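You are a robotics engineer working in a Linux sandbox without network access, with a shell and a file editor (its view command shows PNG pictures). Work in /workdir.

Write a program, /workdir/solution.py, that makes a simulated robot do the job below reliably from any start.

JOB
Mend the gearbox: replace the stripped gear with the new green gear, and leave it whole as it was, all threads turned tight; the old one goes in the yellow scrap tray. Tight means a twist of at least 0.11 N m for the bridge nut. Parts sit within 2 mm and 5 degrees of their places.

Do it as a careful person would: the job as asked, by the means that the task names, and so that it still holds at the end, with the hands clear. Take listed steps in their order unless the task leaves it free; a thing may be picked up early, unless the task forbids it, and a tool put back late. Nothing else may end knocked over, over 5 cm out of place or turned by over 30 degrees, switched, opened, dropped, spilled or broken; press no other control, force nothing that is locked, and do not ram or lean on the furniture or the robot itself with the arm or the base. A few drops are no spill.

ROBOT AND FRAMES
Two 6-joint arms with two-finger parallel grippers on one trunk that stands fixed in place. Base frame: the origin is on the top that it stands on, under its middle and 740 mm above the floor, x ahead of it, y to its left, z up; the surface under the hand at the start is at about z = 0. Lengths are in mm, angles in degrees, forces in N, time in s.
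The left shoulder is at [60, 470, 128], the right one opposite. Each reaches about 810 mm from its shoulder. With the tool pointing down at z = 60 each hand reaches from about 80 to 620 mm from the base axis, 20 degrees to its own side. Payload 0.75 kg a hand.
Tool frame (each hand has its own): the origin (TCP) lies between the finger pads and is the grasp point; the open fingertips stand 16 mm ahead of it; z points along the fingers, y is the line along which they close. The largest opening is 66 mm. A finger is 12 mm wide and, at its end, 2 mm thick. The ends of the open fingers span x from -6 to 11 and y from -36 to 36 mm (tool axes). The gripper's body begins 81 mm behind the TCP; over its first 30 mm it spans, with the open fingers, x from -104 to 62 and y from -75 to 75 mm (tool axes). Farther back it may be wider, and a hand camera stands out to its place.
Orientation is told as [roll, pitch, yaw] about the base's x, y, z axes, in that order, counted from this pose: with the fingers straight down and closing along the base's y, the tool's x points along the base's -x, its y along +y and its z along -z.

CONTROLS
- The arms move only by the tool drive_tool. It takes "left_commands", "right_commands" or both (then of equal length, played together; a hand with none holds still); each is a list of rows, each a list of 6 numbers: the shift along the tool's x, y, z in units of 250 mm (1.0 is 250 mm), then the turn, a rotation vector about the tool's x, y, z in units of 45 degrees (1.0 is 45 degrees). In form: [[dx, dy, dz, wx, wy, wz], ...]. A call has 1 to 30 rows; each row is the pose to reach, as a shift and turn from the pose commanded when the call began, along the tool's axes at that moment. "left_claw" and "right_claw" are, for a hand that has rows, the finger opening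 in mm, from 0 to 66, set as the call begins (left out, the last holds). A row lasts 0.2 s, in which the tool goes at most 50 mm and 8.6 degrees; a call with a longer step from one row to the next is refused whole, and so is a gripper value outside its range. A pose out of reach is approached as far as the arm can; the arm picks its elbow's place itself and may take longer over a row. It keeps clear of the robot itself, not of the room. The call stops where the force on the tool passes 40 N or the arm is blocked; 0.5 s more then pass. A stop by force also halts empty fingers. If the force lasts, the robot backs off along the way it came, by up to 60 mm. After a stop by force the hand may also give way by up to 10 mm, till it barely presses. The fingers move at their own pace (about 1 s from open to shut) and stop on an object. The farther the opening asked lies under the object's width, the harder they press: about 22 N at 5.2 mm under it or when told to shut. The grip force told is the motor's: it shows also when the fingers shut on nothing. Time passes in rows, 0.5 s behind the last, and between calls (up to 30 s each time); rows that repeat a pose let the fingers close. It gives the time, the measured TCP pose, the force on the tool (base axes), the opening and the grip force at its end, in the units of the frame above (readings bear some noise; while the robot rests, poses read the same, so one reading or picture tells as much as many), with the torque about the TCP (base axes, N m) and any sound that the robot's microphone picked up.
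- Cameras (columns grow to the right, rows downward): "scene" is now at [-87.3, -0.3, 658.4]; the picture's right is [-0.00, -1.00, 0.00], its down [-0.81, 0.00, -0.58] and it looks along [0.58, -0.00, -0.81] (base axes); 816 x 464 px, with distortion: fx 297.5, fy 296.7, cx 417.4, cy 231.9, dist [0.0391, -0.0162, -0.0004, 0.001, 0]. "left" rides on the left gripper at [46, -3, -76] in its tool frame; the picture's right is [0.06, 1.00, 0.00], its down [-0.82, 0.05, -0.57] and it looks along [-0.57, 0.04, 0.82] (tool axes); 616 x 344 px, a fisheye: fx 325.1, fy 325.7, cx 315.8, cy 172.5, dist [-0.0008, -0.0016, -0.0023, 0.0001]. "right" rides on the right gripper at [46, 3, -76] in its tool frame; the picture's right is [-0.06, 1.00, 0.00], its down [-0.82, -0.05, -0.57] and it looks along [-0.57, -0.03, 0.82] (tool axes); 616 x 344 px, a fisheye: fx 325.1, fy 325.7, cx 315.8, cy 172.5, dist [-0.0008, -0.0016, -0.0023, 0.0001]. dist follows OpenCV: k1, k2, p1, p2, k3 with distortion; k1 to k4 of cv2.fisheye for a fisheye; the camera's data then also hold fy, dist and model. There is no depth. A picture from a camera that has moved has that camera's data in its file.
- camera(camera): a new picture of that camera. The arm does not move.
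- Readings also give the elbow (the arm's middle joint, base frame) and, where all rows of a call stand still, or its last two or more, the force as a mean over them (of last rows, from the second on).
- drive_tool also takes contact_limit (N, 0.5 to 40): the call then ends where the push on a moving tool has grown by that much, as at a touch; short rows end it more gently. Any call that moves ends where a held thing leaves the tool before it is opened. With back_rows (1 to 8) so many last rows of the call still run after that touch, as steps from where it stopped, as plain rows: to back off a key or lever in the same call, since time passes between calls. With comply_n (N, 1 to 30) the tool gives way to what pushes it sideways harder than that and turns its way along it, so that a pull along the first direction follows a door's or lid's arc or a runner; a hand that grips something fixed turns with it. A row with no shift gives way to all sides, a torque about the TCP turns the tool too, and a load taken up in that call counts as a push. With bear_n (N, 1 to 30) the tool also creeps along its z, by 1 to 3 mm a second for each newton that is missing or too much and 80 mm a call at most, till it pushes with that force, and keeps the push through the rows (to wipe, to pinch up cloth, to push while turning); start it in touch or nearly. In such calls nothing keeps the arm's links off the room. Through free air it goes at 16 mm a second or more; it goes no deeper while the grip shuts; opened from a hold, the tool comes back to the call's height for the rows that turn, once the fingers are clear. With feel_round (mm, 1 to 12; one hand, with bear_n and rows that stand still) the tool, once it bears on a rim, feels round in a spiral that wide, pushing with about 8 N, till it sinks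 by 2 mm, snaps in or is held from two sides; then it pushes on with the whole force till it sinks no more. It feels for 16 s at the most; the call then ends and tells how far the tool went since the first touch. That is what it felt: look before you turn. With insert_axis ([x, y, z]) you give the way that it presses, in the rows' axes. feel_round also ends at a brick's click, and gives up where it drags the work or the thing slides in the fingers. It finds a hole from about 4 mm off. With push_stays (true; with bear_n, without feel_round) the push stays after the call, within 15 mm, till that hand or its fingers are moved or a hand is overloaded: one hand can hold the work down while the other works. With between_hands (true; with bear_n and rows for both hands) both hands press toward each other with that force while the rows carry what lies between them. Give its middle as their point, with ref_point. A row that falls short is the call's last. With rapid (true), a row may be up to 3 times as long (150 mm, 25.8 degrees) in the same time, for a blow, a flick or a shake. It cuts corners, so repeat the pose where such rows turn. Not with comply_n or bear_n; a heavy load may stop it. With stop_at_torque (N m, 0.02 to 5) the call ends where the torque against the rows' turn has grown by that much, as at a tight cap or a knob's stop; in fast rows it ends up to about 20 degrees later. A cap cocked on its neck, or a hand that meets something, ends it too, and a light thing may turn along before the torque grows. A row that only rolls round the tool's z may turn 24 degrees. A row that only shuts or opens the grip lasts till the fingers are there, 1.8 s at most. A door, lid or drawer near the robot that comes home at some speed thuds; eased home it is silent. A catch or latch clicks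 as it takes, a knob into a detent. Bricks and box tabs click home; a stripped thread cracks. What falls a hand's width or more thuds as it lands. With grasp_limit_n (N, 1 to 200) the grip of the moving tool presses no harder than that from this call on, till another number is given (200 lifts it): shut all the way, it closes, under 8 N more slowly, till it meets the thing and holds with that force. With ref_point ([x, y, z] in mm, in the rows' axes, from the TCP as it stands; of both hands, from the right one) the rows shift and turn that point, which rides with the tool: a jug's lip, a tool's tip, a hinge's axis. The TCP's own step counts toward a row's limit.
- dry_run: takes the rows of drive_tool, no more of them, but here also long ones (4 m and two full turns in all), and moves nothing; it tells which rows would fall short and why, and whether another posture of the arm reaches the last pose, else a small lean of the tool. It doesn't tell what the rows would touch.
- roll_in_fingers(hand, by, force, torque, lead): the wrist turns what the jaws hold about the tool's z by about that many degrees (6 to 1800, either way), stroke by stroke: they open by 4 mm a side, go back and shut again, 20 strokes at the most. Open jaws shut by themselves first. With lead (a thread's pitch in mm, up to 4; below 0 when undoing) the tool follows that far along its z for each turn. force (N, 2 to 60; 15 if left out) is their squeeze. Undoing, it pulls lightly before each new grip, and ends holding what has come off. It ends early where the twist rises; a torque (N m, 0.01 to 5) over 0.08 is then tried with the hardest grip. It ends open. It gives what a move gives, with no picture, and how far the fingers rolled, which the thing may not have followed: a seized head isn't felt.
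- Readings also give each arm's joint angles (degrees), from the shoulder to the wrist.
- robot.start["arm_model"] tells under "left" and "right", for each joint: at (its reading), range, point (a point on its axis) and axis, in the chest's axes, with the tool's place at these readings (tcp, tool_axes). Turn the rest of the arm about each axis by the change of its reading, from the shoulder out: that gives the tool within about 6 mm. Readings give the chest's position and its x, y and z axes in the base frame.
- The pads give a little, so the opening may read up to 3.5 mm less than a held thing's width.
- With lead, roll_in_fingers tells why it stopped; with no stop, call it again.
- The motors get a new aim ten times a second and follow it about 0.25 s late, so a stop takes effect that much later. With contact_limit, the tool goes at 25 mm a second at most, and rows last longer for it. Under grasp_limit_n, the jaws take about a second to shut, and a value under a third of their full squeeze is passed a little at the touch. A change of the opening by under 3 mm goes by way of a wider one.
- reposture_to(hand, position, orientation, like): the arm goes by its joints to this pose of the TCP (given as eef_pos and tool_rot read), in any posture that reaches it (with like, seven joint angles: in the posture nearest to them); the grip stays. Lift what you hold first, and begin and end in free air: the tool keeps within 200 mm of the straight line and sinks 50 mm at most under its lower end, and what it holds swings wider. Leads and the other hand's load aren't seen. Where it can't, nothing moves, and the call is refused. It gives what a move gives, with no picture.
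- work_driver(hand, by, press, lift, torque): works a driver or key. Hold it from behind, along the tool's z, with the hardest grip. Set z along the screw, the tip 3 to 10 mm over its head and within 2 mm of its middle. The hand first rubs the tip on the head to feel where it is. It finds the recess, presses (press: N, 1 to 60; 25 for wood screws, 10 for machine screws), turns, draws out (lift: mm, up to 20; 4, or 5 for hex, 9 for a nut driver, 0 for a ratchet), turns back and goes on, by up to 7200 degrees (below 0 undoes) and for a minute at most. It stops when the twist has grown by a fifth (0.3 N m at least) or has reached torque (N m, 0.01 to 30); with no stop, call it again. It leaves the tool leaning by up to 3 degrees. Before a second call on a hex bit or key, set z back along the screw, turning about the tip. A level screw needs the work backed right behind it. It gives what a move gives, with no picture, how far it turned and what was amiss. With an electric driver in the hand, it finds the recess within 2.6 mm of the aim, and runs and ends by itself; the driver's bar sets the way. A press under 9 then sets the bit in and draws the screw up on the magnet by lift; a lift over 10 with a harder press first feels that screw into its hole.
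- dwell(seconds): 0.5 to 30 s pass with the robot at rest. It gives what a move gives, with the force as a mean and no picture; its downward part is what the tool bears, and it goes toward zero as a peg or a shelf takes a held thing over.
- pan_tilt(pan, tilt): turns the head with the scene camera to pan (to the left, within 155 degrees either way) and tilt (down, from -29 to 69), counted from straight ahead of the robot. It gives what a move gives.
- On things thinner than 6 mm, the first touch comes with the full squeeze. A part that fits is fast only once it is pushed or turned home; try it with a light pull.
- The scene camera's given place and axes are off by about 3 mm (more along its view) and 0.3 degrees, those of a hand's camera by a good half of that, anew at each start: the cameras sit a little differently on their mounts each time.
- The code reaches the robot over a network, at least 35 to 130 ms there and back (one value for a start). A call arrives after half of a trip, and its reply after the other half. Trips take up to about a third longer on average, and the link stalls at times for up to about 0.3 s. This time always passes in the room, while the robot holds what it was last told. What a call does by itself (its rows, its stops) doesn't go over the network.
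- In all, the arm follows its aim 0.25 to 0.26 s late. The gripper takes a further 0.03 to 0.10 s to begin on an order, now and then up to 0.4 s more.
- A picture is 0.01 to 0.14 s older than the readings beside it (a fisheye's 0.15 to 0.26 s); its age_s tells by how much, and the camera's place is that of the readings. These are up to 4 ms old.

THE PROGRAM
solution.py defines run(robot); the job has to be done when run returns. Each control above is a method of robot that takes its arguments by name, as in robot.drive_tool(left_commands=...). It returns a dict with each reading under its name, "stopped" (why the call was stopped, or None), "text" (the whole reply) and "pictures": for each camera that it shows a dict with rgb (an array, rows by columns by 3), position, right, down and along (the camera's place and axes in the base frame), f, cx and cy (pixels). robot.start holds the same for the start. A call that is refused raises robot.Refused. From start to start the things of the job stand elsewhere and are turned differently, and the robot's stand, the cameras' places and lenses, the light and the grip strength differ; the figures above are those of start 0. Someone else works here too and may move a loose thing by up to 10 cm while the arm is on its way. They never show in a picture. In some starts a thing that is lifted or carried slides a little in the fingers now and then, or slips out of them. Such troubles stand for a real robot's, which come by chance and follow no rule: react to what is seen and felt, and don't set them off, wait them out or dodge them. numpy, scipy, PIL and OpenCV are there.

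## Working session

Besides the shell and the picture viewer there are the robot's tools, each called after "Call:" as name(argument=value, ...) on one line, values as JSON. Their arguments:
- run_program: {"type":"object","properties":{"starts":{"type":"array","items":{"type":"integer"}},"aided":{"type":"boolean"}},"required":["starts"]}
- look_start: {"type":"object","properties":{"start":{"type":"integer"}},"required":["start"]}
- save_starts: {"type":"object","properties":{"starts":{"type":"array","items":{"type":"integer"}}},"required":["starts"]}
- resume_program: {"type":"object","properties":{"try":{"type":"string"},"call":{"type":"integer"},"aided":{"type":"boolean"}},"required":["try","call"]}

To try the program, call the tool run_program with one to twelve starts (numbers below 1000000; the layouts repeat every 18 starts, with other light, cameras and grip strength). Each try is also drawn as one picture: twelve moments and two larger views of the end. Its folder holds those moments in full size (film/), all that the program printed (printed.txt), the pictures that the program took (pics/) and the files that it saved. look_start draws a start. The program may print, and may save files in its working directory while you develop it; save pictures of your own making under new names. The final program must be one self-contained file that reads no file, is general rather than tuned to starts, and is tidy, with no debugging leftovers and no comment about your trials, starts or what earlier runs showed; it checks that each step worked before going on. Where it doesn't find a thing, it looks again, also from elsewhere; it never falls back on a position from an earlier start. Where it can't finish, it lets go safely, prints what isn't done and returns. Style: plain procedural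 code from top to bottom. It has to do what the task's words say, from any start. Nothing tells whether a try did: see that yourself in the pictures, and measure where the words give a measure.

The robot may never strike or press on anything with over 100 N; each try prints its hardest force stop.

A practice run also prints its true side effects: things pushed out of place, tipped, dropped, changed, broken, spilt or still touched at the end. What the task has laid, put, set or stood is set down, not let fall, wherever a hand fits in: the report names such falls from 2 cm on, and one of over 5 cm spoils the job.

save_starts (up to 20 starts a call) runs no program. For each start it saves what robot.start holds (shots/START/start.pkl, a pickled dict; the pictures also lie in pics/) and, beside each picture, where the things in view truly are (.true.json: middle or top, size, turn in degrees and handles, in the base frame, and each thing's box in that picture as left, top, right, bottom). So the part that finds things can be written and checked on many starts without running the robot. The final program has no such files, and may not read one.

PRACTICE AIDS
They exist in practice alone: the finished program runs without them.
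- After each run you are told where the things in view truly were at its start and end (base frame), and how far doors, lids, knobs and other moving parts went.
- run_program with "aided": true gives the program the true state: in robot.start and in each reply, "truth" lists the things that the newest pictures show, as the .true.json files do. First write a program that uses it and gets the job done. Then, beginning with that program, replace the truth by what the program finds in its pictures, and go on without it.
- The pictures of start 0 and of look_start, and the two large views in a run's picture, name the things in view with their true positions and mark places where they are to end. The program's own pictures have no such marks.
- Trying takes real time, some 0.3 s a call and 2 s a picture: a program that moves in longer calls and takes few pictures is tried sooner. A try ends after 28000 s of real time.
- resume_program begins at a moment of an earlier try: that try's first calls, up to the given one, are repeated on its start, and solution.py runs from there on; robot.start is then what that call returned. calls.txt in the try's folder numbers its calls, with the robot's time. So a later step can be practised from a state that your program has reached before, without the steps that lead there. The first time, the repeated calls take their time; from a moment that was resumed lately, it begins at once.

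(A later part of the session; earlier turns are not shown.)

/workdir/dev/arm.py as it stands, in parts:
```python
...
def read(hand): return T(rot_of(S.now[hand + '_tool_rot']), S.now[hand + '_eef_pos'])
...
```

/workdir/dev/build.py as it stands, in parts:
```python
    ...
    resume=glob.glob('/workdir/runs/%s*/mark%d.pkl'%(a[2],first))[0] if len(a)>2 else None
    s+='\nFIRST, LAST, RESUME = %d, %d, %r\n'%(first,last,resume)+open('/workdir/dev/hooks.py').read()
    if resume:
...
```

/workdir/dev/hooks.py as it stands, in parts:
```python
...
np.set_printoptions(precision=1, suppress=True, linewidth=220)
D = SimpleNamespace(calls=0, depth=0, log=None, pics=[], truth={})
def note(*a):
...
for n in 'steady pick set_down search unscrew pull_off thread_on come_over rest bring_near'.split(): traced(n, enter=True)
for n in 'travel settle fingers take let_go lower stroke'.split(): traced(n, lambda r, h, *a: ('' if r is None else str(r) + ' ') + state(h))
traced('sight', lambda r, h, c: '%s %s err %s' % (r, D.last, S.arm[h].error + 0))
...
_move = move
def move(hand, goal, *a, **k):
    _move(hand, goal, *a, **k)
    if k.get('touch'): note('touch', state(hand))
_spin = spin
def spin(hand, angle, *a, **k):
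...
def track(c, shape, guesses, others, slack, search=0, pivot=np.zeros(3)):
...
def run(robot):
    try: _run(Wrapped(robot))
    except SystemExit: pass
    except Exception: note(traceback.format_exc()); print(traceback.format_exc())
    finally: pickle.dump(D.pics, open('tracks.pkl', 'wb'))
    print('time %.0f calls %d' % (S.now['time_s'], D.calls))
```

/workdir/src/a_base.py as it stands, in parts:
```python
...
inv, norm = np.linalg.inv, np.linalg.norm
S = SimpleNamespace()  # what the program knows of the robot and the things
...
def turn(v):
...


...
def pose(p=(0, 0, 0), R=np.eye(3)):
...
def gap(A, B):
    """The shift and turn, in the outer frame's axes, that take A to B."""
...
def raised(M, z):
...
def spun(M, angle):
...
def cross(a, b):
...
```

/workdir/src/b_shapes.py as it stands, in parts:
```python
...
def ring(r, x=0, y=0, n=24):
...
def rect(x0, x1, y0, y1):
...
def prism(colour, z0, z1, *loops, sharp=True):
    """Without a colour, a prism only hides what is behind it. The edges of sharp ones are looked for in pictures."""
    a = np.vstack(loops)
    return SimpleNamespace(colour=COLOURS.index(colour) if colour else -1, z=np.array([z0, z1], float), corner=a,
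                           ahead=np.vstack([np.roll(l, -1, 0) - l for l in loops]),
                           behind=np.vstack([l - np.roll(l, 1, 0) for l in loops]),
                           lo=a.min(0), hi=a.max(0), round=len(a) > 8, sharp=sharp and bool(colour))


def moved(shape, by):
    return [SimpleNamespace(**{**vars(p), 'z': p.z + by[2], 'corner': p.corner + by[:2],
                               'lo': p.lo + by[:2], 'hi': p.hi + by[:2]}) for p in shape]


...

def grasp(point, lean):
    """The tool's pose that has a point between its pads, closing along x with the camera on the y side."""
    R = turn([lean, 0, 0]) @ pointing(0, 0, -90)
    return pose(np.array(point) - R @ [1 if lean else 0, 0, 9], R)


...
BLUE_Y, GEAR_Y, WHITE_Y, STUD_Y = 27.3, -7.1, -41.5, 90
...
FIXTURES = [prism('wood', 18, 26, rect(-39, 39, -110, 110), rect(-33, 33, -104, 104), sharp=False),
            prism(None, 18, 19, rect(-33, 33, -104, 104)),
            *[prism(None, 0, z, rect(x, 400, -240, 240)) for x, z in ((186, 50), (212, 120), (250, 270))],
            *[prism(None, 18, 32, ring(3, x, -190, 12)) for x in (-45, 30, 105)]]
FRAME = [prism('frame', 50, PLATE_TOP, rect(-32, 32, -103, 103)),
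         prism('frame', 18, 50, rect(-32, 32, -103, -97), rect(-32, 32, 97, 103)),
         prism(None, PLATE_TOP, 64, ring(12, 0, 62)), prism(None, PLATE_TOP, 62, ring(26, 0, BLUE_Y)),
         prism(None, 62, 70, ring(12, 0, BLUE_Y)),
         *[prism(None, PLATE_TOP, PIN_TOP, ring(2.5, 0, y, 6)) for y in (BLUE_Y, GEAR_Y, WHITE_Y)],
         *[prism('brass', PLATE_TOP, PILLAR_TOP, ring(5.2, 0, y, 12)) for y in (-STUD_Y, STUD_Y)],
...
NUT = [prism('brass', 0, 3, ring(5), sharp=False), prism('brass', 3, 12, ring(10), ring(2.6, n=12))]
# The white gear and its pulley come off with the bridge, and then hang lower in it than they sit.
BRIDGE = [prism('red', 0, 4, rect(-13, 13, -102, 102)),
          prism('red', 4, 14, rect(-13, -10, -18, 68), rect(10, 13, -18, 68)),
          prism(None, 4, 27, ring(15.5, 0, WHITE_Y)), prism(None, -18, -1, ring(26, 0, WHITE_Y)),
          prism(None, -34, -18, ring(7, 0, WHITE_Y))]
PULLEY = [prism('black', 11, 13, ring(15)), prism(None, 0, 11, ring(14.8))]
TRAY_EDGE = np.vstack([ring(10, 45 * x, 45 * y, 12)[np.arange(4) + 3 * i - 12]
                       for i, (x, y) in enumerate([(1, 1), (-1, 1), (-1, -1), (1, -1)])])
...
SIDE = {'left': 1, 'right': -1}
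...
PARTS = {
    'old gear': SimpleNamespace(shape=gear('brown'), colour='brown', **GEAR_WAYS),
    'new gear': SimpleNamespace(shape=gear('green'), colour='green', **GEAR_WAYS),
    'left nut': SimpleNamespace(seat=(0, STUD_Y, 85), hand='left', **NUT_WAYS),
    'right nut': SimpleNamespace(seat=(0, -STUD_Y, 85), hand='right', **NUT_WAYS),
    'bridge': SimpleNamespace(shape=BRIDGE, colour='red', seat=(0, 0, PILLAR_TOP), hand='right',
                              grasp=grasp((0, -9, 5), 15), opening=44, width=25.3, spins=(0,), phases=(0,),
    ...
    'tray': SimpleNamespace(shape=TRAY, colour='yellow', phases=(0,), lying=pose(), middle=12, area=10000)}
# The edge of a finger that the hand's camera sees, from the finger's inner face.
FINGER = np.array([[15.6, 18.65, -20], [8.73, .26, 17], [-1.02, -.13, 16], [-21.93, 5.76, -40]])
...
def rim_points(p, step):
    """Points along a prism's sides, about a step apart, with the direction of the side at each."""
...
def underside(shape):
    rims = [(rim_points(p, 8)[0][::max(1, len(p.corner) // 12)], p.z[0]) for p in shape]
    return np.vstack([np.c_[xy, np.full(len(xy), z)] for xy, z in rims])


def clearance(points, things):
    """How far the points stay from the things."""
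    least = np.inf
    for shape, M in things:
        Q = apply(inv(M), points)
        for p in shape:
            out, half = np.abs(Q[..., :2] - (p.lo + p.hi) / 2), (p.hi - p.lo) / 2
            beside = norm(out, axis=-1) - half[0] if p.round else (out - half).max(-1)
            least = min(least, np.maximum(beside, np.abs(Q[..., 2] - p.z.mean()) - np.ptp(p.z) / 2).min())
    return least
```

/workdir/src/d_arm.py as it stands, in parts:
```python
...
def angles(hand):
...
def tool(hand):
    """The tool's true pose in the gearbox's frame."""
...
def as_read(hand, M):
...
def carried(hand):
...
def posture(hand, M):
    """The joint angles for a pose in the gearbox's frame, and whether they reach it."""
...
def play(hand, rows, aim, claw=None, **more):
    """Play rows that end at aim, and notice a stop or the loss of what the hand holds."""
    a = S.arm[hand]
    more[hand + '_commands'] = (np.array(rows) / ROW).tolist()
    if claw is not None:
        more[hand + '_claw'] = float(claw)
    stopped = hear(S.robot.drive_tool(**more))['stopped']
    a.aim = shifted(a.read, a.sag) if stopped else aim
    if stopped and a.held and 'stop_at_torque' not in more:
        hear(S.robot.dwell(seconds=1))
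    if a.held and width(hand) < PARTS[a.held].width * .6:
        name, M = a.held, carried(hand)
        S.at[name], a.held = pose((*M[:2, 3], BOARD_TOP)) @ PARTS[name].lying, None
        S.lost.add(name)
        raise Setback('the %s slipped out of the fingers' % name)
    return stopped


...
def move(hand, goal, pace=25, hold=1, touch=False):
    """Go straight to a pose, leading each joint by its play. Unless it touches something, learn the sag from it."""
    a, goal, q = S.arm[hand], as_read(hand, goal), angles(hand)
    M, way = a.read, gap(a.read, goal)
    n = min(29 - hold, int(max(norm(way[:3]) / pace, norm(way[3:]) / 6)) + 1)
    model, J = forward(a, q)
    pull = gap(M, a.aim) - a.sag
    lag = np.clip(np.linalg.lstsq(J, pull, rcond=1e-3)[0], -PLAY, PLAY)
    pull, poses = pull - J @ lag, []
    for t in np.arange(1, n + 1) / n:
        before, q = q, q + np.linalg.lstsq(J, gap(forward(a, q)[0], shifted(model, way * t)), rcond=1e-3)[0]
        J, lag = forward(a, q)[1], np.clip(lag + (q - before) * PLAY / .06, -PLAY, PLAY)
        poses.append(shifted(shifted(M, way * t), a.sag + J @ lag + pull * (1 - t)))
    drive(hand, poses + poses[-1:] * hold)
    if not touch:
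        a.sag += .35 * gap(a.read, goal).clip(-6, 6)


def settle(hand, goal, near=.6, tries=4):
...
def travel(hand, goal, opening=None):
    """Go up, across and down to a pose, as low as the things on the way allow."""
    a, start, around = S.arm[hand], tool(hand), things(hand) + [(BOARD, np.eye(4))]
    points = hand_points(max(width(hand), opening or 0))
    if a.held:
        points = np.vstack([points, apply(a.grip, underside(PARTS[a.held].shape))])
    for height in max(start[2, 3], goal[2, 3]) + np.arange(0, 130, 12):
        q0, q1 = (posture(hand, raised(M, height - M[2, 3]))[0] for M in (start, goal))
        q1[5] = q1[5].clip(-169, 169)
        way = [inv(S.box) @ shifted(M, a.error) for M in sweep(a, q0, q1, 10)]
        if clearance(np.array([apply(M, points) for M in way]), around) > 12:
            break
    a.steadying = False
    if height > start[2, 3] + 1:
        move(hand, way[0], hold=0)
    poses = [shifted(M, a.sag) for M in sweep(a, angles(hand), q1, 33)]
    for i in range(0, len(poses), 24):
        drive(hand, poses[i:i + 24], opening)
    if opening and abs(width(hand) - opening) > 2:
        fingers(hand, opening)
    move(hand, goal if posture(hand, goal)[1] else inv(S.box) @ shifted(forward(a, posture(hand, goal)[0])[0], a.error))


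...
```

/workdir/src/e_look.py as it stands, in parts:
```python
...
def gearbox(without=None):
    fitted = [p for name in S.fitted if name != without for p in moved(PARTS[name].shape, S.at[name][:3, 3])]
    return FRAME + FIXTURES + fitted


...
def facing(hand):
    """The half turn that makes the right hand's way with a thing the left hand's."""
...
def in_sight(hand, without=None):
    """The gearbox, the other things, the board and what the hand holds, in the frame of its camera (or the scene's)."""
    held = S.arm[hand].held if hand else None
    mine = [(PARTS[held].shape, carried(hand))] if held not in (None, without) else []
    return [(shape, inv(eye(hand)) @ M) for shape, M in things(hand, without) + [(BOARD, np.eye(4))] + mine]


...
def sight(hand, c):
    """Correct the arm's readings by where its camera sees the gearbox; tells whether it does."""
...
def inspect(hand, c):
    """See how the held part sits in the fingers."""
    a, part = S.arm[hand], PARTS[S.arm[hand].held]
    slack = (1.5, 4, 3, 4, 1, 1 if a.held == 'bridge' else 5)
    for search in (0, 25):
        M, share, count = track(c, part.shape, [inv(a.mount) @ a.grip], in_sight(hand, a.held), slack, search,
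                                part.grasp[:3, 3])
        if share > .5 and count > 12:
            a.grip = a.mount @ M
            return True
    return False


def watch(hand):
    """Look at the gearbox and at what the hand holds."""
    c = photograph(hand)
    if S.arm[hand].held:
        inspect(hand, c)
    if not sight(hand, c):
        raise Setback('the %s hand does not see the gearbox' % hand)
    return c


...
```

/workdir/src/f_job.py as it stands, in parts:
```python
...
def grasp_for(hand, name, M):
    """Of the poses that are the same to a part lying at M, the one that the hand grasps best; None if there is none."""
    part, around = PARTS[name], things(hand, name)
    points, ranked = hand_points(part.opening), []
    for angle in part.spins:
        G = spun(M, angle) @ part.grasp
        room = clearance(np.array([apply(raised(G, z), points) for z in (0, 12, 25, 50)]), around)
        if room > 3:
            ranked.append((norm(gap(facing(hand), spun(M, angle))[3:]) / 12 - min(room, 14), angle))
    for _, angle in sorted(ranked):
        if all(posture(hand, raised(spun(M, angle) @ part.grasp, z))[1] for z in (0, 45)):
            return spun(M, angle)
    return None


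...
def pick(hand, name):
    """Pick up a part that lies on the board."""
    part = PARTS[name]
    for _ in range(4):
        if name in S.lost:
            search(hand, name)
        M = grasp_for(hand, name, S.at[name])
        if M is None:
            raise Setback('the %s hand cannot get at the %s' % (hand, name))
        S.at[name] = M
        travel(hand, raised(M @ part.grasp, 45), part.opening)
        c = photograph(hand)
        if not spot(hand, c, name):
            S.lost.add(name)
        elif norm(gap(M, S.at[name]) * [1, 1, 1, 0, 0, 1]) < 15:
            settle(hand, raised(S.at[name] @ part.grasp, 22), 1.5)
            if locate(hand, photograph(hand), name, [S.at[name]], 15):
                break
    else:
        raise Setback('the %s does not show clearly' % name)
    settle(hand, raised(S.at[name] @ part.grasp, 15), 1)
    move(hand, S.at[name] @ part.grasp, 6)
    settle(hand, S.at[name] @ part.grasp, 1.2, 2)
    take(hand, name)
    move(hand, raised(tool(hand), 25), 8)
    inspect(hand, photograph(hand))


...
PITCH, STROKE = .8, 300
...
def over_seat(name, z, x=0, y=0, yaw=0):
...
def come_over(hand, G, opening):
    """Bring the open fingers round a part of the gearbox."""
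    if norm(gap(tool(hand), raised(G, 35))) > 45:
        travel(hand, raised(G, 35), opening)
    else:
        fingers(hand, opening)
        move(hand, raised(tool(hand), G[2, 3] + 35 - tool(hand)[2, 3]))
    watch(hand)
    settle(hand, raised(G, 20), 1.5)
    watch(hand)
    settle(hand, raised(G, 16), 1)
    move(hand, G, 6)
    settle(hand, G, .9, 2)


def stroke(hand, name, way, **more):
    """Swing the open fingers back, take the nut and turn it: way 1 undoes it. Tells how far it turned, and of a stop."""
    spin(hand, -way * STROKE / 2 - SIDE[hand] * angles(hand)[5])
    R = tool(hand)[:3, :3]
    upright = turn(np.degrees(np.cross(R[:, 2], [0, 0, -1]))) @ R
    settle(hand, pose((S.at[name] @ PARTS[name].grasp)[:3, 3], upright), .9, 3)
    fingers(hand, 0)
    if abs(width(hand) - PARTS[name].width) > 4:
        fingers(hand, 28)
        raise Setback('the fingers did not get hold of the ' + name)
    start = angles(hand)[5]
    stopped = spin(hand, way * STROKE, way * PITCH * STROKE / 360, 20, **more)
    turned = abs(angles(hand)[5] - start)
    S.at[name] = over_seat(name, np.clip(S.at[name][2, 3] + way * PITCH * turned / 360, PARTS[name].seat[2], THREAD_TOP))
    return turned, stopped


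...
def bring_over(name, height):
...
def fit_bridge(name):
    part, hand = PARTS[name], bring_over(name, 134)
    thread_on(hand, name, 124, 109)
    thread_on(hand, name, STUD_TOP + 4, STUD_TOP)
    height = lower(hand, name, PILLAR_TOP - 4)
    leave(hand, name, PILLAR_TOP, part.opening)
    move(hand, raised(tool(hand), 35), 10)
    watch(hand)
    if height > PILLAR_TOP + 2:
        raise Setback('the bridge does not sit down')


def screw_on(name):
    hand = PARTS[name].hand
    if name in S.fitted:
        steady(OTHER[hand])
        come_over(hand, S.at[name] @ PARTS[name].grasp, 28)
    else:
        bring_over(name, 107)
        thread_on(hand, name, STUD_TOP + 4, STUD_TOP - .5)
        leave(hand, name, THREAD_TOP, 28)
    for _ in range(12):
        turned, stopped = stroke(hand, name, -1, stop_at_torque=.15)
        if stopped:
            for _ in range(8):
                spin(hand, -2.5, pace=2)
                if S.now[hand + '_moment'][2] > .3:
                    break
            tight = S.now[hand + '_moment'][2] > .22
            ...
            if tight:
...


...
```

View /workdir/pics/m.png

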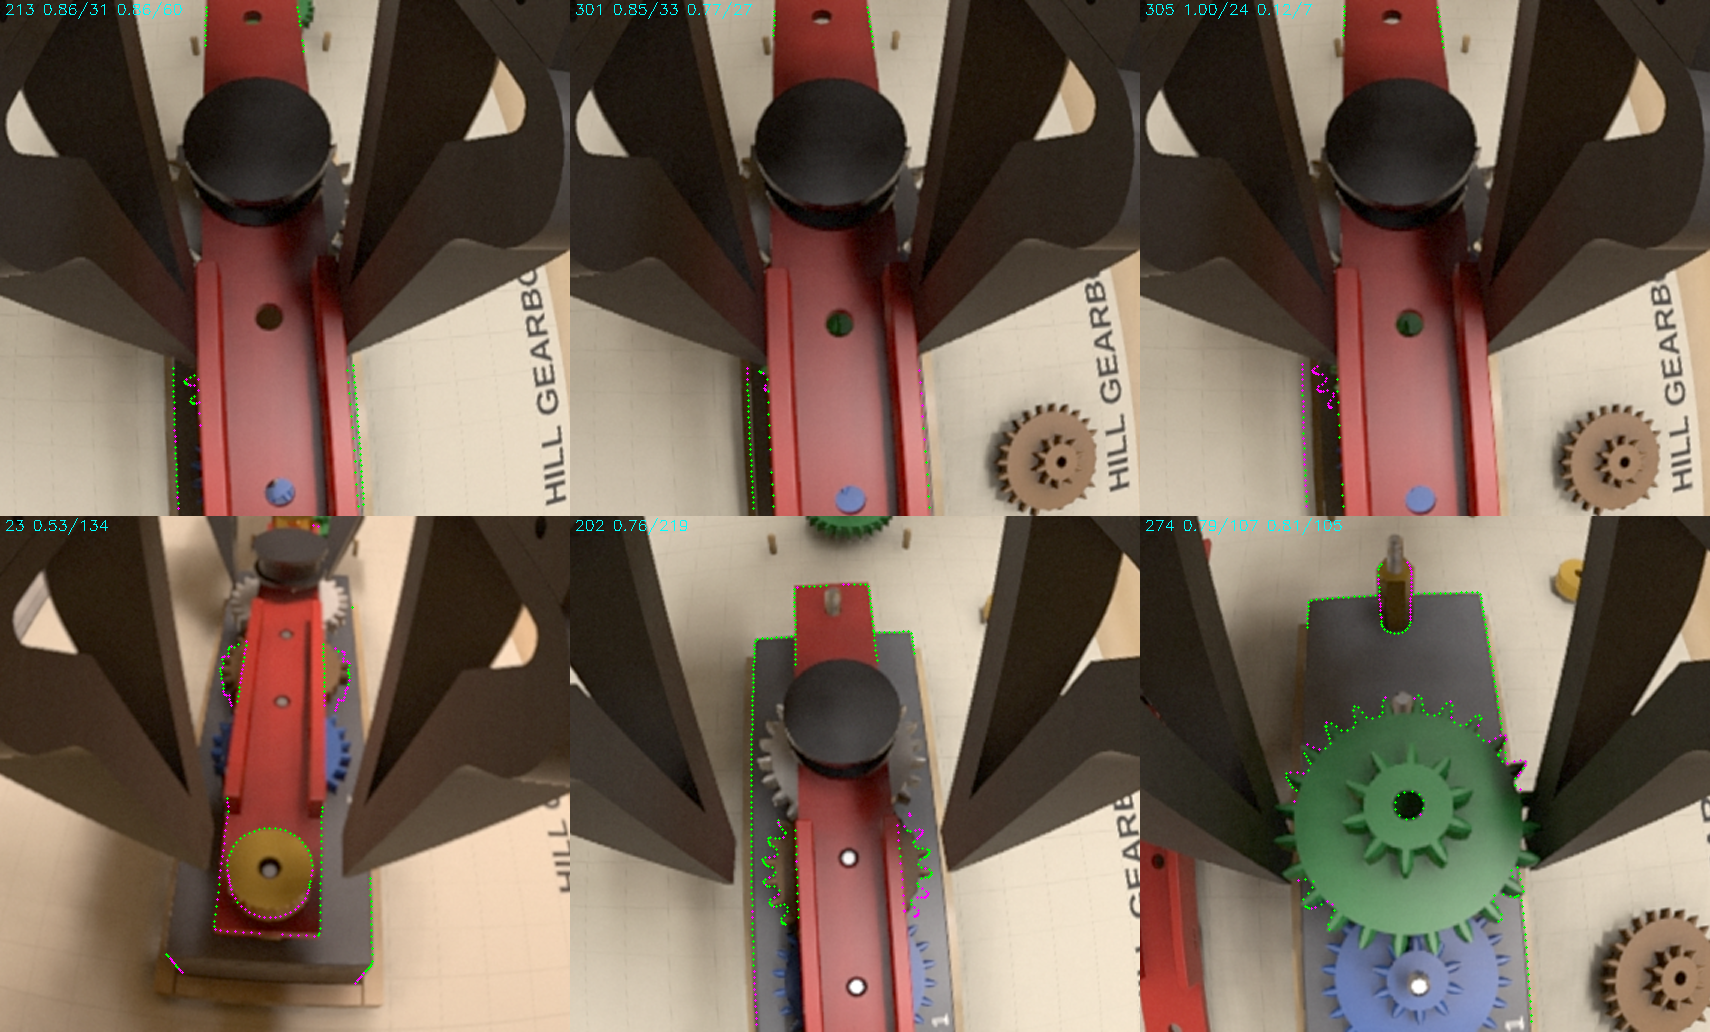

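```bash
cd /workdir && python3 - <<'E'
s=open('src/b_shapes.py').read()
s=s.replace("round=len(a) > 8,","round=len(loops[0]) > 4,")
a=s.index("# The white gear and its pulley come off"); b=s.index("TRAY_EDGE =")
s=s[:a]+s[b:]
s=s.replace('''def grasp(point, lean):''','''def bridge(rise):
    """The white gear and its pulley come off with the bridge. They hang in it, or rise in it where they are borne."""
    holes = [ring(2.7, 0, y, 12) for y in (-STUD_Y, GEAR_Y, BLUE_Y, STUD_Y)]
    shaft = [prism('black', 15, 17, ring(15)), prism(None, 4, 15, ring(14.8)),
             prism(None, -18, -10, ring(26)), prism(None, -34, 4, ring(7))]
    return [prism('red', 0, 4, rect(-13, 13, -102, 102), *holes),
            prism('red', 4, 14, rect(-13, -10, -18, 68), rect(10, 13, -18, 68))] + moved(shaft, (0, WHITE_Y, rise))


def grasp(point, lean):''')
s=s.replace("shape=BRIDGE, colour='red'","shape=bridge(7), held=bridge(0), colour='red'")
a=s.index("    rims = [(rim_points"); b=s.index("def clearance")
s=s[:a]+'''    return np.vstack([np.insert(rim_points(p, 8)[0], 2, p.z[0], 1) for p in shape])


'''+s[b:]
s=s.replace('''def moved(shape, by):
    return [SimpleNamespace(**{**vars(p), 'z': p.z + by[2], 'corner': p.corner + by[:2],
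                               'lo': p.lo + by[:2], 'hi': p.hi + by[:2]}) for p in shape]''','''def moved(shape, by, sharp=True):
    return [SimpleNamespace(**{**vars(p), 'z': p.z + by[2], 'corner': p.corner + by[:2], 'lo': p.lo + by[:2],
                               'hi': p.hi + by[:2], 'sharp': p.sharp and sharp}) for p in shape]''')
s=s.replace("shape=bridge(7), held=bridge(0), colour='red'","shape=bridge(7), colour='red'")
s=s.replace("# The edge of a finger that","HANGING = {**{name: part.shape for name, part in PARTS.items()}, 'bridge': bridge(0)}\n# The edge of a finger that")
open('src/b_shapes.py','w').write(s)

s=open('src/d_arm.py').read()
s=s.replace("underside(PARTS[a.held].shape)","underside(HANGING[a.held])").replace(".clip(-6, 6)",".clip(-4, 4)")
open('src/d_arm.py','w').write(s)

s=open('src/e_look.py').read()
s=s.replace('''    fitted = [p for name in S.fitted if name != without for p in moved(PARTS[name].shape, S.at[name][:3, 3])]
    return FRAME + FIXTURES + fitted''','''    fitted = [moved(PARTS[name].shape, S.at[name][:3, 3], 'gear' not in name) for name in S.fitted if name != without]
    return sum(fitted, FRAME + FIXTURES)''')
s=s.replace("[(PARTS[held].shape, carried(hand))]","[(HANGING[held], carried(hand))]").replace("track(c, part.shape, [inv(a.mount) @ a.grip], in_sight(hand, a.held), slack, search,\n                                part","track(c, HANGING[a.held], [inv(a.mount) @ a.grip], in_sight(hand, a.held), slack,\n                                search, part")
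s=s.replace('''    """Look at the gearbox and at what the hand holds."""''','''    """Look at what the hand holds and at the gearbox, unless the bridge in the hand hides that."""''').replace("    if not sight(hand, c):\n","    if S.arm[hand].held != 'bridge' and not sight(hand, c):\n")
open('src/e_look.py','w').write(s)

s=open('src/f_job.py').read()
s=s.replace('''        if room > 3:
            ranked.append((norm(gap(facing(hand), spun(M, angle))[3:]) / 12 - min(room, 14), angle))
    for _, angle in sorted(ranked):
        if all(posture(hand, raised(spun(M, angle) @ part.grasp, z))[1] for z in (0, 45)):
            return spun(M, angle)
    return None''','''        q, reached = posture(hand, raised(G, 45)) if room > 3 else (None, False)
        if reached:
            awry = norm(gap(facing(hand), spun(M, angle))[3:])
            ranked.append((awry / 12 + abs(q[5] - angles(hand)[5]) / 40 - min(room, 12), angle))
    return spun(M, min(ranked)[1]) if ranked else None''')
s=s.replace("settle(hand, G, .9, 2)","settle(hand, G, .9)").replace("part.grasp, 1.2, 2)","part.grasp, 1.2, 3)")
s=s.replace('''    spin(hand, -way * STROKE / 2 - SIDE[hand] * angles(hand)[5])
    R = tool(hand)[:3, :3]
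    upright = turn(np.degrees(np.cross(R[:, 2], [0, 0, -1]))) @ R
    settle(hand, pose((S.at[name] @ PARTS[name].grasp)[:3, 3], upright), .9, 3)
''','''    centre(hand, name, 1.5)
    spin(hand, -way * STROKE / 2 - SIDE[hand] * angles(hand)[5])
    centre(hand, name, 1)
''').replace('''def stroke(''','''def centre(hand, name, near):
    """Stand the tool upright over a nut, turned as it is."""
    R = tool(hand)[:3, :3]
    upright = turn(np.degrees(np.cross(R[:, 2], [0, 0, -1]))) @ R
    settle(hand, pose((S.at[name] @ PARTS[name].grasp)[:3, 3], upright), near)


def stroke(''')
s=s.replace('''    part, hand = PARTS[name], bring_over(name, 134)
''','''    part, hand = PARTS[name], PARTS[name].hand
    if not S.arm[hand].held:
        travel(hand, over_seat(name, 115) @ part.grasp, 66)
        watch(hand)
    bring_over(name, 134)
''')
s=s.replace("    return turned, stopped\n","    return stopped\n").replace("        turned, stopped = stroke(hand, name, -1, stop_at_torque=.15)\n        if stopped:","        if stroke(hand, name, -1, stop_at_torque=.15):").replace("Tells how far it turned, and of a stop.","Tells whether the twist stopped it.")
open('src/f_job.py','w').write(s)
s=open('dev/hooks.py').read()
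s=s.replace("'' if r is None else str(r) + ' '","'' if r is None else str(r)[:5] + ' '")
s=s.replace('''    _move(hand, goal, *a, **k)
''','''    A = S.arm[hand]; row = dict(hand=hand, q0=angles(hand), r0=A.read, aim0=A.aim, sag=A.sag.copy(), goal=as_read(hand, goal), touch=k.get('touch'), held=A.held, call=D.calls + 1, t=S.now['time_s'])
    _move(hand, goal, *a, **k)
    D.moves.append(dict(row, q1=angles(hand), r1=A.read, aim1=A.aim, F=S.now[hand + '_ft_force'], Mo=S.now[hand + '_moment']))
''').replace("pics=[], truth={})","pics=[], moves=[], truth={})").replace("finally: pickle.dump(D.pics, open('tracks.pkl', 'wb'))","finally: pickle.dump(D.pics, open('tracks.pkl', 'wb')); pickle.dump((D.moves, S.arm), open('moves.pkl', 'wb'))")
open('dev/hooks.py','w').write(s)
E
cat > dev/tr.sh <<'E'
#!/bin/bash
# tr.sh run from to [all]
f=$(ls -d /workdir/runs/$1*/ | head -1)trace.txt
if [ -n "$4" ]; then cat $f; else grep -v -E "^ *[0-9]+ +[0-9]+s +(settle|fingers|touch.*held|> steady|> bring_near|MARK)" $f; fi | awk -v a=$2 -v b=$3 '$1>=a && $1<=b' | sed -E 's/ +/ /g; s/\[ /[/g' | cut -c1-${W:-170}
E
chmod +x dev/tr.sh; python3 dev/build.py 6 99 022
```

```text
/workdir/runs/022_start1/mark6.pkl call 283
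```

Call:
resume_program(try="022_start1", call=283, aided=true)

```text
start 1: the program ran to its end; ended at 846 s after 306 calls; force stops 0; side effects: gb frame is still touched; gb nut0 is still touched; picture: runs/023_start1/film.png
truly, at the start (base frame, mm): blue gear middle [350.0, -13.0, 62.0], turned -90.0 degrees; green gear middle [336.0, -252.0, 30.0], turned -56.0 degrees; white gear middle [350.0, -81.0, 77.0], turned -90.0 degrees; bearing bridge middle [350.0, -40.0, 88.0], turned -90.0 degrees; bridge nut middle [350.0, 50.0, 91.0], turned -90.0 degrees; bridge nut middle [350.0, -130.0, 91.0], turned -90.0 degrees; output pulley middle [350.0, -81.0, 99.0], turned -90.0 degrees; stripped gear middle [350.0, -47.0, 66.0], turned -90.0 degrees; yellow scrap tray top [435.0, 175.0, 22.0], turned -90.0 degrees; motor pinion middle [350.0, 22.0, 59.0], turned to 0.0 degrees (shut 0.0, open 360.0); gearbox frame middle [350.0, -40.0, 56.0], turned -90.0 degrees; yellow scrap tray middle [435.0, 175.0, 29.0], turned -90.0 degrees; cream project board middle [365.0, -40.0, 16.0], turned -90.0 degrees; gearbox leaflet middle [635.0, -40.0, 133.0], turned -90.0 degrees
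truly, at the end (base frame, mm): blue gear middle [351.0, -13.0, 62.0], turned -90.0 degrees; green gear middle [351.0, -48.0, 66.0], turned -61.0 degrees; white gear middle [351.0, -82.0, 77.0], turned -85.0 degrees; bearing bridge middle [351.0, -41.0, 88.0], turned -90.0 degrees; bridge nut middle [351.0, 50.0, 92.0], turned 122.0 degrees; bridge nut middle [351.0, -130.0, 91.0], turned 47.0 degrees; output pulley middle [351.0, -82.0, 99.0], turned -85.0 degrees; stripped gear middle [261.0, 2.0, 30.0], turned -135.0 degrees; yellow scrap tray top [435.0, 175.0, 22.0], turned -90.0 degrees; gearbox frame middle [351.0, -40.0, 56.0], turned -90.0 degrees; cream project board middle [365.0, -40.0, 16.0], turned -90.0 degrees; yellow scrap tray middle [435.0, 175.0, 29.0], turned -90.0 degrees; gearbox leaflet middle [635.0, -40.0, 133.0], turned -90.0 degrees
truly, parts that move: motor pinion turns from 0 (shut) to 360 (open) degrees: 0 at the start, 0 to 0 on the way, -0 at the end
Setback: the fingers did not get hold of the left nut
Setback: the fingers did not get hold of the left nut
Setback: the fingers did not get hold of the left nut
Not done
time 846 calls 589
```

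```bash
cd /workdir && dev/tr.sh 023 283 420 | grep -v "^[0-9 s]*stroke" | head -70; dev/tr.sh 023 420 600 | grep -E "spin|stroke|REPLY|SETB|lower|sight"
```

```text
 284 438s STEP 6 fit_bridge bridge
 287 441s travel right 66.0 -> [-0.1 -12.1 129.7] tilt[-0.2 -15.4] yaw -90.0 F[0.1 2. -0.6] Mz -0.04 w 66.0
 288 441s TRUE blue gear [0, 28, 62] y-90 t0; green gear [0, -7, 66] y-61 t0; gearbox frame [1, 1, 56] y-90 t0
 288 441s sight right -> True 0.78/93 err [3.2 1.2 4.3 1.8 0.4 2.3]
 288 441s > pick right bridge
 290 444s travel right 44.0 -> [89.5 -49.3 100.3] tilt[-0.4 -5.3] yaw -90.1 F[0.9 -0.1 1.1] Mz -0.08 w 44.0
 291 444s locate right bridge 35.0 -> True 0.82/119 [88.4 -39.1 39.3][-10.5 -0.5 -0.5]
 293 445s locate right bridge 15.0 -> True 0.77/108 [88.2 -39.4 39.6][-10.6 -0.7 -0.3]
 296 449s take right bridge -> [88.1 -49.1 55.8] tilt[-0.6 -4.2] yaw -90.2 F[-2.6 -2.4 0.2] Mz 0.01 w 25.4 held [88.2 -39.4 39.6][-10.6 -0.7 -0.3]
 298 450s TRUE white gear [86, -82, 55] y-94 t11; bearing bridge [86, -37, 65] y-90 t11; output pulley [86, -78, 77] y-94 t11
 298 450s inspect right -> True 0.74/78 off [0. 0.6 0.8 0.2 0.2 -0.2]
 301 455s travel right -> [1. -11.4 149.9] tilt[-0.3 -15.3] yaw -90.4 F[3.5 5.8 0.4] Mz -0.05 w 25.4 held [1.1 0.3 135.8][0.1 -0.4 -0.3]
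 302 455s TRUE white gear [1, -39, 124] y-95 t0; bearing bridge [1, 2, 142] y-90 t0; output pulley [1, -39, 146] y-95 t0
 302 455s inspect right -> True 0.87/78 off [-0. 0.1 0.6 0. 0.2 -0.1]
 302 455s > thread_on right bridge 124.0 109.0
 305 457s TRUE white gear [0, -40, 112] y-95 t0; bearing bridge [0, 1, 130] y-90 t0; output pulley [0, -40, 133] y-95 t0
 305 457s inspect right -> True 0.86/78 off [-0. 0. 0.5 -0.1 0.1 -0.2]
 310 465s lower right bridge 101.0 0.0 0.0 -> 103.5 [1.6 -12. 117.4] tilt[-0.1 -15.1] yaw -90.4 F[0.9 1.5 2.2] Mz 0.02 w 25.4 held [1.7 0.3 103.5][0.2 -0.1 -0.2]
 310 465s > thread_on right bridge 99.0 95.0
 313 467s TRUE white gear [0, -41, 88] y-96 t0; bearing bridge [1, 2, 106] y-90 t0; output pulley [0, -40, 109] y-96 t0
 313 467s inspect right -> True 0.77/58 off [0.5 0.3 -0.1 -0.3 0.3 -0.5]
 318 473s lower right bridge 87.0 0.0 0.0 -> 95.59 [1.4 -12.2 108.9] tilt[0.3 -15.1] yaw -90.3 F[-1.5 -3.5 12. ] Mz 0.14 w 25.4 held [0.8 -0.2 95.6][0.4 0.1 0.3]
 321 475s TRUE white gear [0, -41, 86] y-93 t1; bearing bridge [0, 1, 104] y-90 t1; output pulley [1, -41, 108] y-93 t1
 321 475s inspect right -> True 0.71/55 off [0. -0.3 0.5 -0.3 0.3 -0.2]
 323 478s lower right bridge 87.0 0.0 0.0 -> 94.64 [1.1 -12.2 108.6] tilt[0. -15.1] yaw -90.2 F[-1. -2.1 9.2] Mz 0.01 w 25.4 held [1.1 0.4 94.6][0.4 -0.2 0. ]
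 326 480s TRUE white gear [1, -40, 87] y-92 t2; bearing bridge [1, 2, 105] y-90 t1; output pulley [1, -40, 109] y-92 t2
 326 480s inspect right -> True 0.86/65 off [-0.1 0.5 -0.1 -0.6 0.3 -0.1]
 331 487s lower right bridge 87.0 0.0 2.0 -> 97.01 [1.6 -11.5 110.5] tilt[0.2 -14.5] yaw -90.2 F[-4.7 -9.9 13.4] Mz -0.03 w 25.4 held [1.6 0.1 97. ][0.1 0. 0. ]
 336 491s TRUE white gear [0, -41, 88] y-82 t2; bearing bridge [-1, 0, 105] y-90 t1; output pulley [-1, -41, 110] y-82 t2
 336 491s inspect right -> True 0.82/65 off [-0.2 0.3 -0.4 -0.6 0.3 0. ]
 338 494s lower right bridge 87.0 0.0 -2.0 -> 88.38 [0.7 -12.8 101.5] tilt[0.1 -14.6] yaw -90.1 F[0.6 0.8 1.9] Mz -0.04 w 25.4 held [0.8 -0.9 88.4][0.2 -0.2 -0.1]
 339 496s lower right bridge 77.0 -> 82.96 [0.7 -12.2 96.1] tilt[0.3 -14.5] yaw -90.1 F[-0.9 -4. 12.4] Mz 0.06 w 25.4 held [0.8 -0.4 83. ][0.1 0. 0. ]
 340 497s let_go right 44.0 -> [-0.7 -11.2 94. ] tilt[0.4 -14.4] yaw -90.0 F[-0.7 -1.5 -1.3] Mz 0.04 w 44.4
 342 499s TRUE white gear [1, -41, 77] y-85 t0; bearing bridge [1, 1, 88] y-90 t0; output pulley [1, -41, 99] y-85 t0
 342 499s sight right -> True 0.80/120 err [3. 1.4 4.1 1.7 0.5 2.3]
 343 500s STEP 7 screw_on right nut
 343 500s > pick right right nut
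 347 510s travel right 34.0 -> [-87.4 -135.9 88.7] tilt[-0.4 -1.1] yaw 89.9 F[1.4 1.6 2. ] Mz -0.02 w 34.4
 348 510s locate right right nut 35.0 -> True 0.78/38 [-83.7 -137.7 19.7][0.3 -0.1 -0.1]
 353 514s locate right right nut 15.0 -> True 0.95/53 [-84.4 -137.9 20.3][0.3 -0.2 -0.1]
 356 517s take right right nut -> [-84.6 -138.4 39.3] tilt[0. -0.1] yaw 89.9 F[-0.2 0.5 0.1] Mz 0.00 w 18.5 held [-84.4 -137.9 20.3][0.3 -0.2 -0.1]
 358 519s TRUE bridge nut [-88, -139, 48] y79 t0
 358 519s inspect right -> True 1.00/31 off [-0.1 0.3 -0.7 -0. 0.1 0.1]
 361 523s travel right -> [1. -88.5 125.6] tilt[0.5 0.3] yaw 89.8 F[0.2 0.5 0.9] Mz 0.00 w 18.5 held [1. -88.9 106.2][-0.3 0.3 -0.3]
 362 523s TRUE bridge nut [-1, -87, 110] y79 t1
 362 523s inspect right -> False 0.48/12 off [-0.1 0.3 -0.7 -0. 0.1 0.1]
 362 523s sight right -> True 0.81/118 err [-0.3 1.6 2.6 2. 2. 2.7]
 362 523s > thread_on right right nut 99.0 94.5
 365 526s TRUE bridge nut [-89, 136, 24] y72 t0; bridge nut [1, -88, 103] y79 t1
 365 526s inspect right -> True 0.97/29 off [-0.2 1. -1.8 -0. 0.1 0.2]
 365 526s sight right -> True 0.82/87 err [-0.5 1.5 2.1 1.9 2. 2.5]
 369 531s lower right right nut 86.5 0.0 0.0 -> 91.09 [-1.2 -90. 109.3] tilt[0.2 0.1] yaw 90.1 F[0. -2.3 12.2] Mz 0.03 w 18.4 held [-1.1 -91. 91.1][-0.1 0. -0.1]
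 370 532s let_go right 28.0 -> [-1.6 -90.9 105.8] tilt[0.3 0.5] yaw 90.1 F[2. 2.5 -0.3] Mz 0.00 w 28.4
 423 621s REPLY ['stopped in row 7 (right hand): the torque grew by the amount asked; the commanded pose is now the measured one']
 423 623s stroke right right nut -1.0 -> stopp [-0.3 -92.5 106.1] tilt[0.1 0.4] yaw 103.0 F[-0.2 -0.2 2.6] Mz -0.10 w 17.8
 424 624s spin -2.5 [-0.3 -92.6 106.1] tilt[0. 0.5] yaw 102.3 F[0. -2.2 2.9] Mz 0.37 w 17.8
 449 652s sight right -> True 0.93/221 err [7.6 -2. 6.2 2.3 -2.2 0.1]
 453 656s sight right -> True 0.71/103 err [8.9 -3.4 6.3 2.1 -2.3 -0.1]
 460 664s sight left -> True 0.73/129 err [2.4 5. 0.2 -0.4 -0.2 2.2]
 463 666s sight left -> True 0.81/95 err [2.6 5.1 0.3 -0.4 -0.2 2.3]
 465 670s lower left left nut 86.5 0.0 0.0 -> 93.63 [0.5 87.9 113.7] tilt[0. 1.3] yaw -90.1 F[-0.7 0.5 11.3] Mz 0.06 w 17.5 held [0.9 88.7 93.6][0.3 -1.1 -179.9]
 467 671s sight left -> True 0.71/84 err [2.6 4.9 0.1 -0.4 -0.2 2.3]
 471 677s lower left left nut 86.5 0.0 0.0 -> 93.75 [-0.2 87.7 113.5] tilt[-0.2 1. ] yaw -90.3 F[0.1 -1.6 11.9] Mz 0.02 w 17.5 held [0.2 88.7 93.8][-0.6 0.5 180. ]
 474 679s sight left -> True 0.67/85 err [2.3 4.9 0.2 -0.4 -0.2 2.3]
 479 686s lower left left nut 86.5 0.0 2.0 -> 94.69 [1.2 89. 113.8] tilt[-0.2 1.3] yaw -90.1 F[-0.2 1.1 9.7] Mz 0.00 w 17.5 held [1.3 90.2 94.7][0.5 -0.9 -179.9]
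 483 688s sight left -> True 0.76/85 err [2.7 4.5 0.4 -0.4 -0.2 2.4]
 485 692s lower left left nut 86.5 0.0 -2.0 -> 94.96 [1.1 86. 114. ] tilt[-0.3 1.2] yaw -90.1 F[1.7 -0.6 11.9] Mz -0.04 w 17.5 held [1.3 87.3 95. ][0.7 -0.6 -179.9]
 490 696s sight left -> True 0.61/59 err [2.6 5. 0.1 -0.3 -0.2 2.4]
 491 698s lower left left nut 86.5 2.0 0.0 -> 94.62 [3.6 88.8 113.6] tilt[-0.3 1.4] yaw -90.6 F[1.3 -0.3 11.3] Mz 0.02 w 17.5 held [3.9 90.1 94.6][-0.6 0.8 179.6]
 494 700s sight left -> True 0.68/97 err [2.4 5. 0.1 -0.4 -0.1 2.4]
 498 706s lower left left nut 86.5 -2.0 0.0 -> 94.66 [-1.8 87.6 113.6] tilt[-0.3 1.4] yaw -90.1 F[0.9 -1.1 10.4] Mz 0.06 w 17.5 held [-1.6 89. 94.7][0.7 -0.6 -180. ]
 500 707s sight left -> True 0.65/85 err [2.5 5.1 0. -0.4 -0.1 2.4]
 502 711s lower left left nut 86.5 0.0 4.0 -> 89.93 [-0.4 91.5 108.7] tilt[0.1 1. ] yaw -90.5 F[-0.9 0.6 6.5] Mz 0.06 w 17.5 held [-0.4 93.2 89.9][-0.1 0. 179.6]
 508 721s stroke left left nut -1.0 -> [0.8 90.3 109.2] tilt[-0.4 -0.2] yaw 157.0 F[-0.4 1.2 1. ] Mz 0.03 w 17.5
 513 731s stroke left left nut -1.0 -> [1.3 90.7 110.3] tilt[-0.5 -0.1] yaw 157.0 F[0. -1.2 0.4] Mz 0.05 w 17.8
 518 742s stroke left left nut -1.0 -> [0.9 91. 107.5] tilt[-0.2 -0.2] yaw 157.1 F[-0.8 -0.2 0. ] Mz 0.06 w 18.8
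 523 752s stroke left left nut -1.0 -> [0.7 90.9 108.2] tilt[-0.1 -0.2] yaw 157.4 F[-2.1 2.5 1. ] Mz 0.05 w 17.5
 528 762s stroke left left nut -1.0 -> [1.8 90.9 108.1] tilt[-0.2 0.1] yaw 157.6 F[0.4 -1.5 -0.3] Mz 0.11 w 17.8
 537 775s SETBACK the fingers did not get hold of the left nut
 542 784s sight left -> True 0.55/118 err [2.6 5.5 0.8 -0.1 0. 2.2]
 547 788s sight left -> True 0.51/101 err [3.5 5.5 0.6 0.1 1.2 2. ]
 560 806s stroke left left nut -1.0 -> [1.2 90.9 106.5] tilt[-0.1 -0.2] yaw 156.2 F[0.3 1.5 0.4] Mz 0.06 w 18.2
 569 819s SETBACK the fingers did not get hold of the left nut
 574 828s sight left -> True 0.56/124 err [3.8 5.4 0.8 -0. 1. 1.9]
 578 831s sight left -> True 0.61/162 err [2.8 5.7 1.7 0.2 0.1 2.2]
 589 846s SETBACK the fingers did not get hold of the left nut
```

```bash
cd /workdir && dev/tr.sh 023 455 467 all | grep -E "TRUE|insp|settle"; dev/tr.sh 023 523 545 all; python3 dev/show.py 023 460 463 483 500 547 365 -c 3 -s 2.4 -w 240
```

```text
 455 658s settle right 1.2 -> [0.2 -91.1 81.1] tilt[0.1 -50. ] yaw 90.5 F[4. 2.5 -2. ] Mz 0.09 w 41.8
 460 664s TRUE bridge nut [-2, 88, 117] y68 t0
 460 664s inspect left -> True 0.65/15 off [0.2 0.9 0.4 0.5 -0.1 -0.2]
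 462 666s settle left 1.2 -> [-0.8 90. 119.6] tilt[0.3 0.2] yaw -90.2 F[-2.2 2.4 -0.1] Mz 0.05 w 17.5 held [-0.7 90.8 99.3][0.2 -0.5 180. ]
 463 666s TRUE bridge nut [1, 89, 106] y67 t1; bridge nut [1, -89, 91] y43 t0
 463 666s inspect left -> True 0.62/15 off [0.3 1.2 0. 0.6 -0.1 -0.2]
 464 668s settle left -> [-0.2 88.5 119.3] tilt[0.2 0.6] yaw -90.2 F[4.4 -5.8 0.9] Mz -0.02 w 17.5 held [0.1 89.5 99.2][0. 0. -180.]
 466 671s settle left 1.2 -> [-0.4 88.8 118.1] tilt[0.4 0.7] yaw -90.1 F[-5.2 5.2 -2.4] Mz 0.02 w 17.5 held [-0.2 89.8 98. ][-0.3 -0.2 -179.9]
 467 671s TRUE green gear [1, -7, 66] y-61 t0; bridge nut [1, 88, 105] y67 t1
 467 671s inspect left -> True 0.60/15 off [0.4 1.3 -0.3 0.6 -0.1 -0.2]
 523 752s stroke left left nut -1.0 -> [0.7 90.9 108.2] tilt[-0.1 -0.2] yaw 157.4 F[-2.1 2.5 1. ] Mz 0.05 w 17.5
 524 753s fingers left 28.0 -> [0.8 90.1 108.3] tilt[-0.1 0. ] yaw 157.0 F[-0.2 0.5 -1. ] Mz 0.00 w 27.5
 524 753s settle left 1.5 -> [0.8 90.1 108.3] tilt[-0.1 0. ] yaw 157.0 F[-0.2 0.5 -1. ] Mz 0.00 w 27.5
 526 758s settle left 1.0 -> [0.3 89.6 108.7] tilt[0.1 0.1] yaw 97.2 F[0.1 -0.7 1.5] Mz 0.06 w 27.5
 527 759s fingers left 0.0 -> [0. 89.3 108.5] tilt[0.1 0.2] yaw 97.1 F[0.3 -1.4 0.6] Mz 0.00 w 18.2
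 528 762s stroke left left nut -1.0 -> [1.8 90.9 108.1] tilt[-0.2 0.1] yaw 157.6 F[0.4 -1.5 -0.3] Mz 0.11 w 17.8
 529 764s fingers left 28.0 -> [1.9 90.6 108.2] tilt[-0.3 0.1] yaw 157.3 F[1.5 -0.9 0.9] Mz -0.01 w 27.8
 530 765s settle left 1.5 -> [0.3 90.2 104.8] tilt[0.1 -0.1] yaw 157.2 F[-2. 1.5 0.4] Mz -0.03 w 27.8
 535 773s settle left 1.0 -> [-30.1 71.8 105.7] tilt[0.9 0.5] yaw 91.3 F[-10.9 -2. -1.6] Mz -0.22 w 26.3
 536 774s fingers left 0.0 -> [-21.1 77.5 104.5] tilt[-0.6 -0.5] yaw 94.6 F[2.9 -5.6 0. ] Mz -0.05 w 0.0
 537 775s fingers left 28.0 -> [-31.9 76.3 103.6] tilt[-0.5 -1.5] yaw 96.0 F[-5.9 0.5 2.8] Mz -0.05 w 26.6
 537 775s SETBACK the fingers did not get hold of the left nut
 537 775s STEP 8 screw_on left nut
 537 775s > steady right
 537 775s > come_over left 28.0
 541 784s travel left 28.0 -> [3.5 94.5 144.4] tilt[-1.1 -0.6] yaw -87.7 F[-4.2 5.4 -1.5] Mz 0.07 w 28.0
 542 784s TRUE blue gear [1, 27, 62] y-90 t0; white gear [1, -42, 77] y-85 t0; bearing bridge [1, 0, 88] y-90 t0; bridge nut [1, 90, 93] y58 t0; bridge nut [1, -90, 91] y
 542 784s sight left -> True 0.55/118 err [2.6 5.5 0.8 -0.1 0. 2.2]
```

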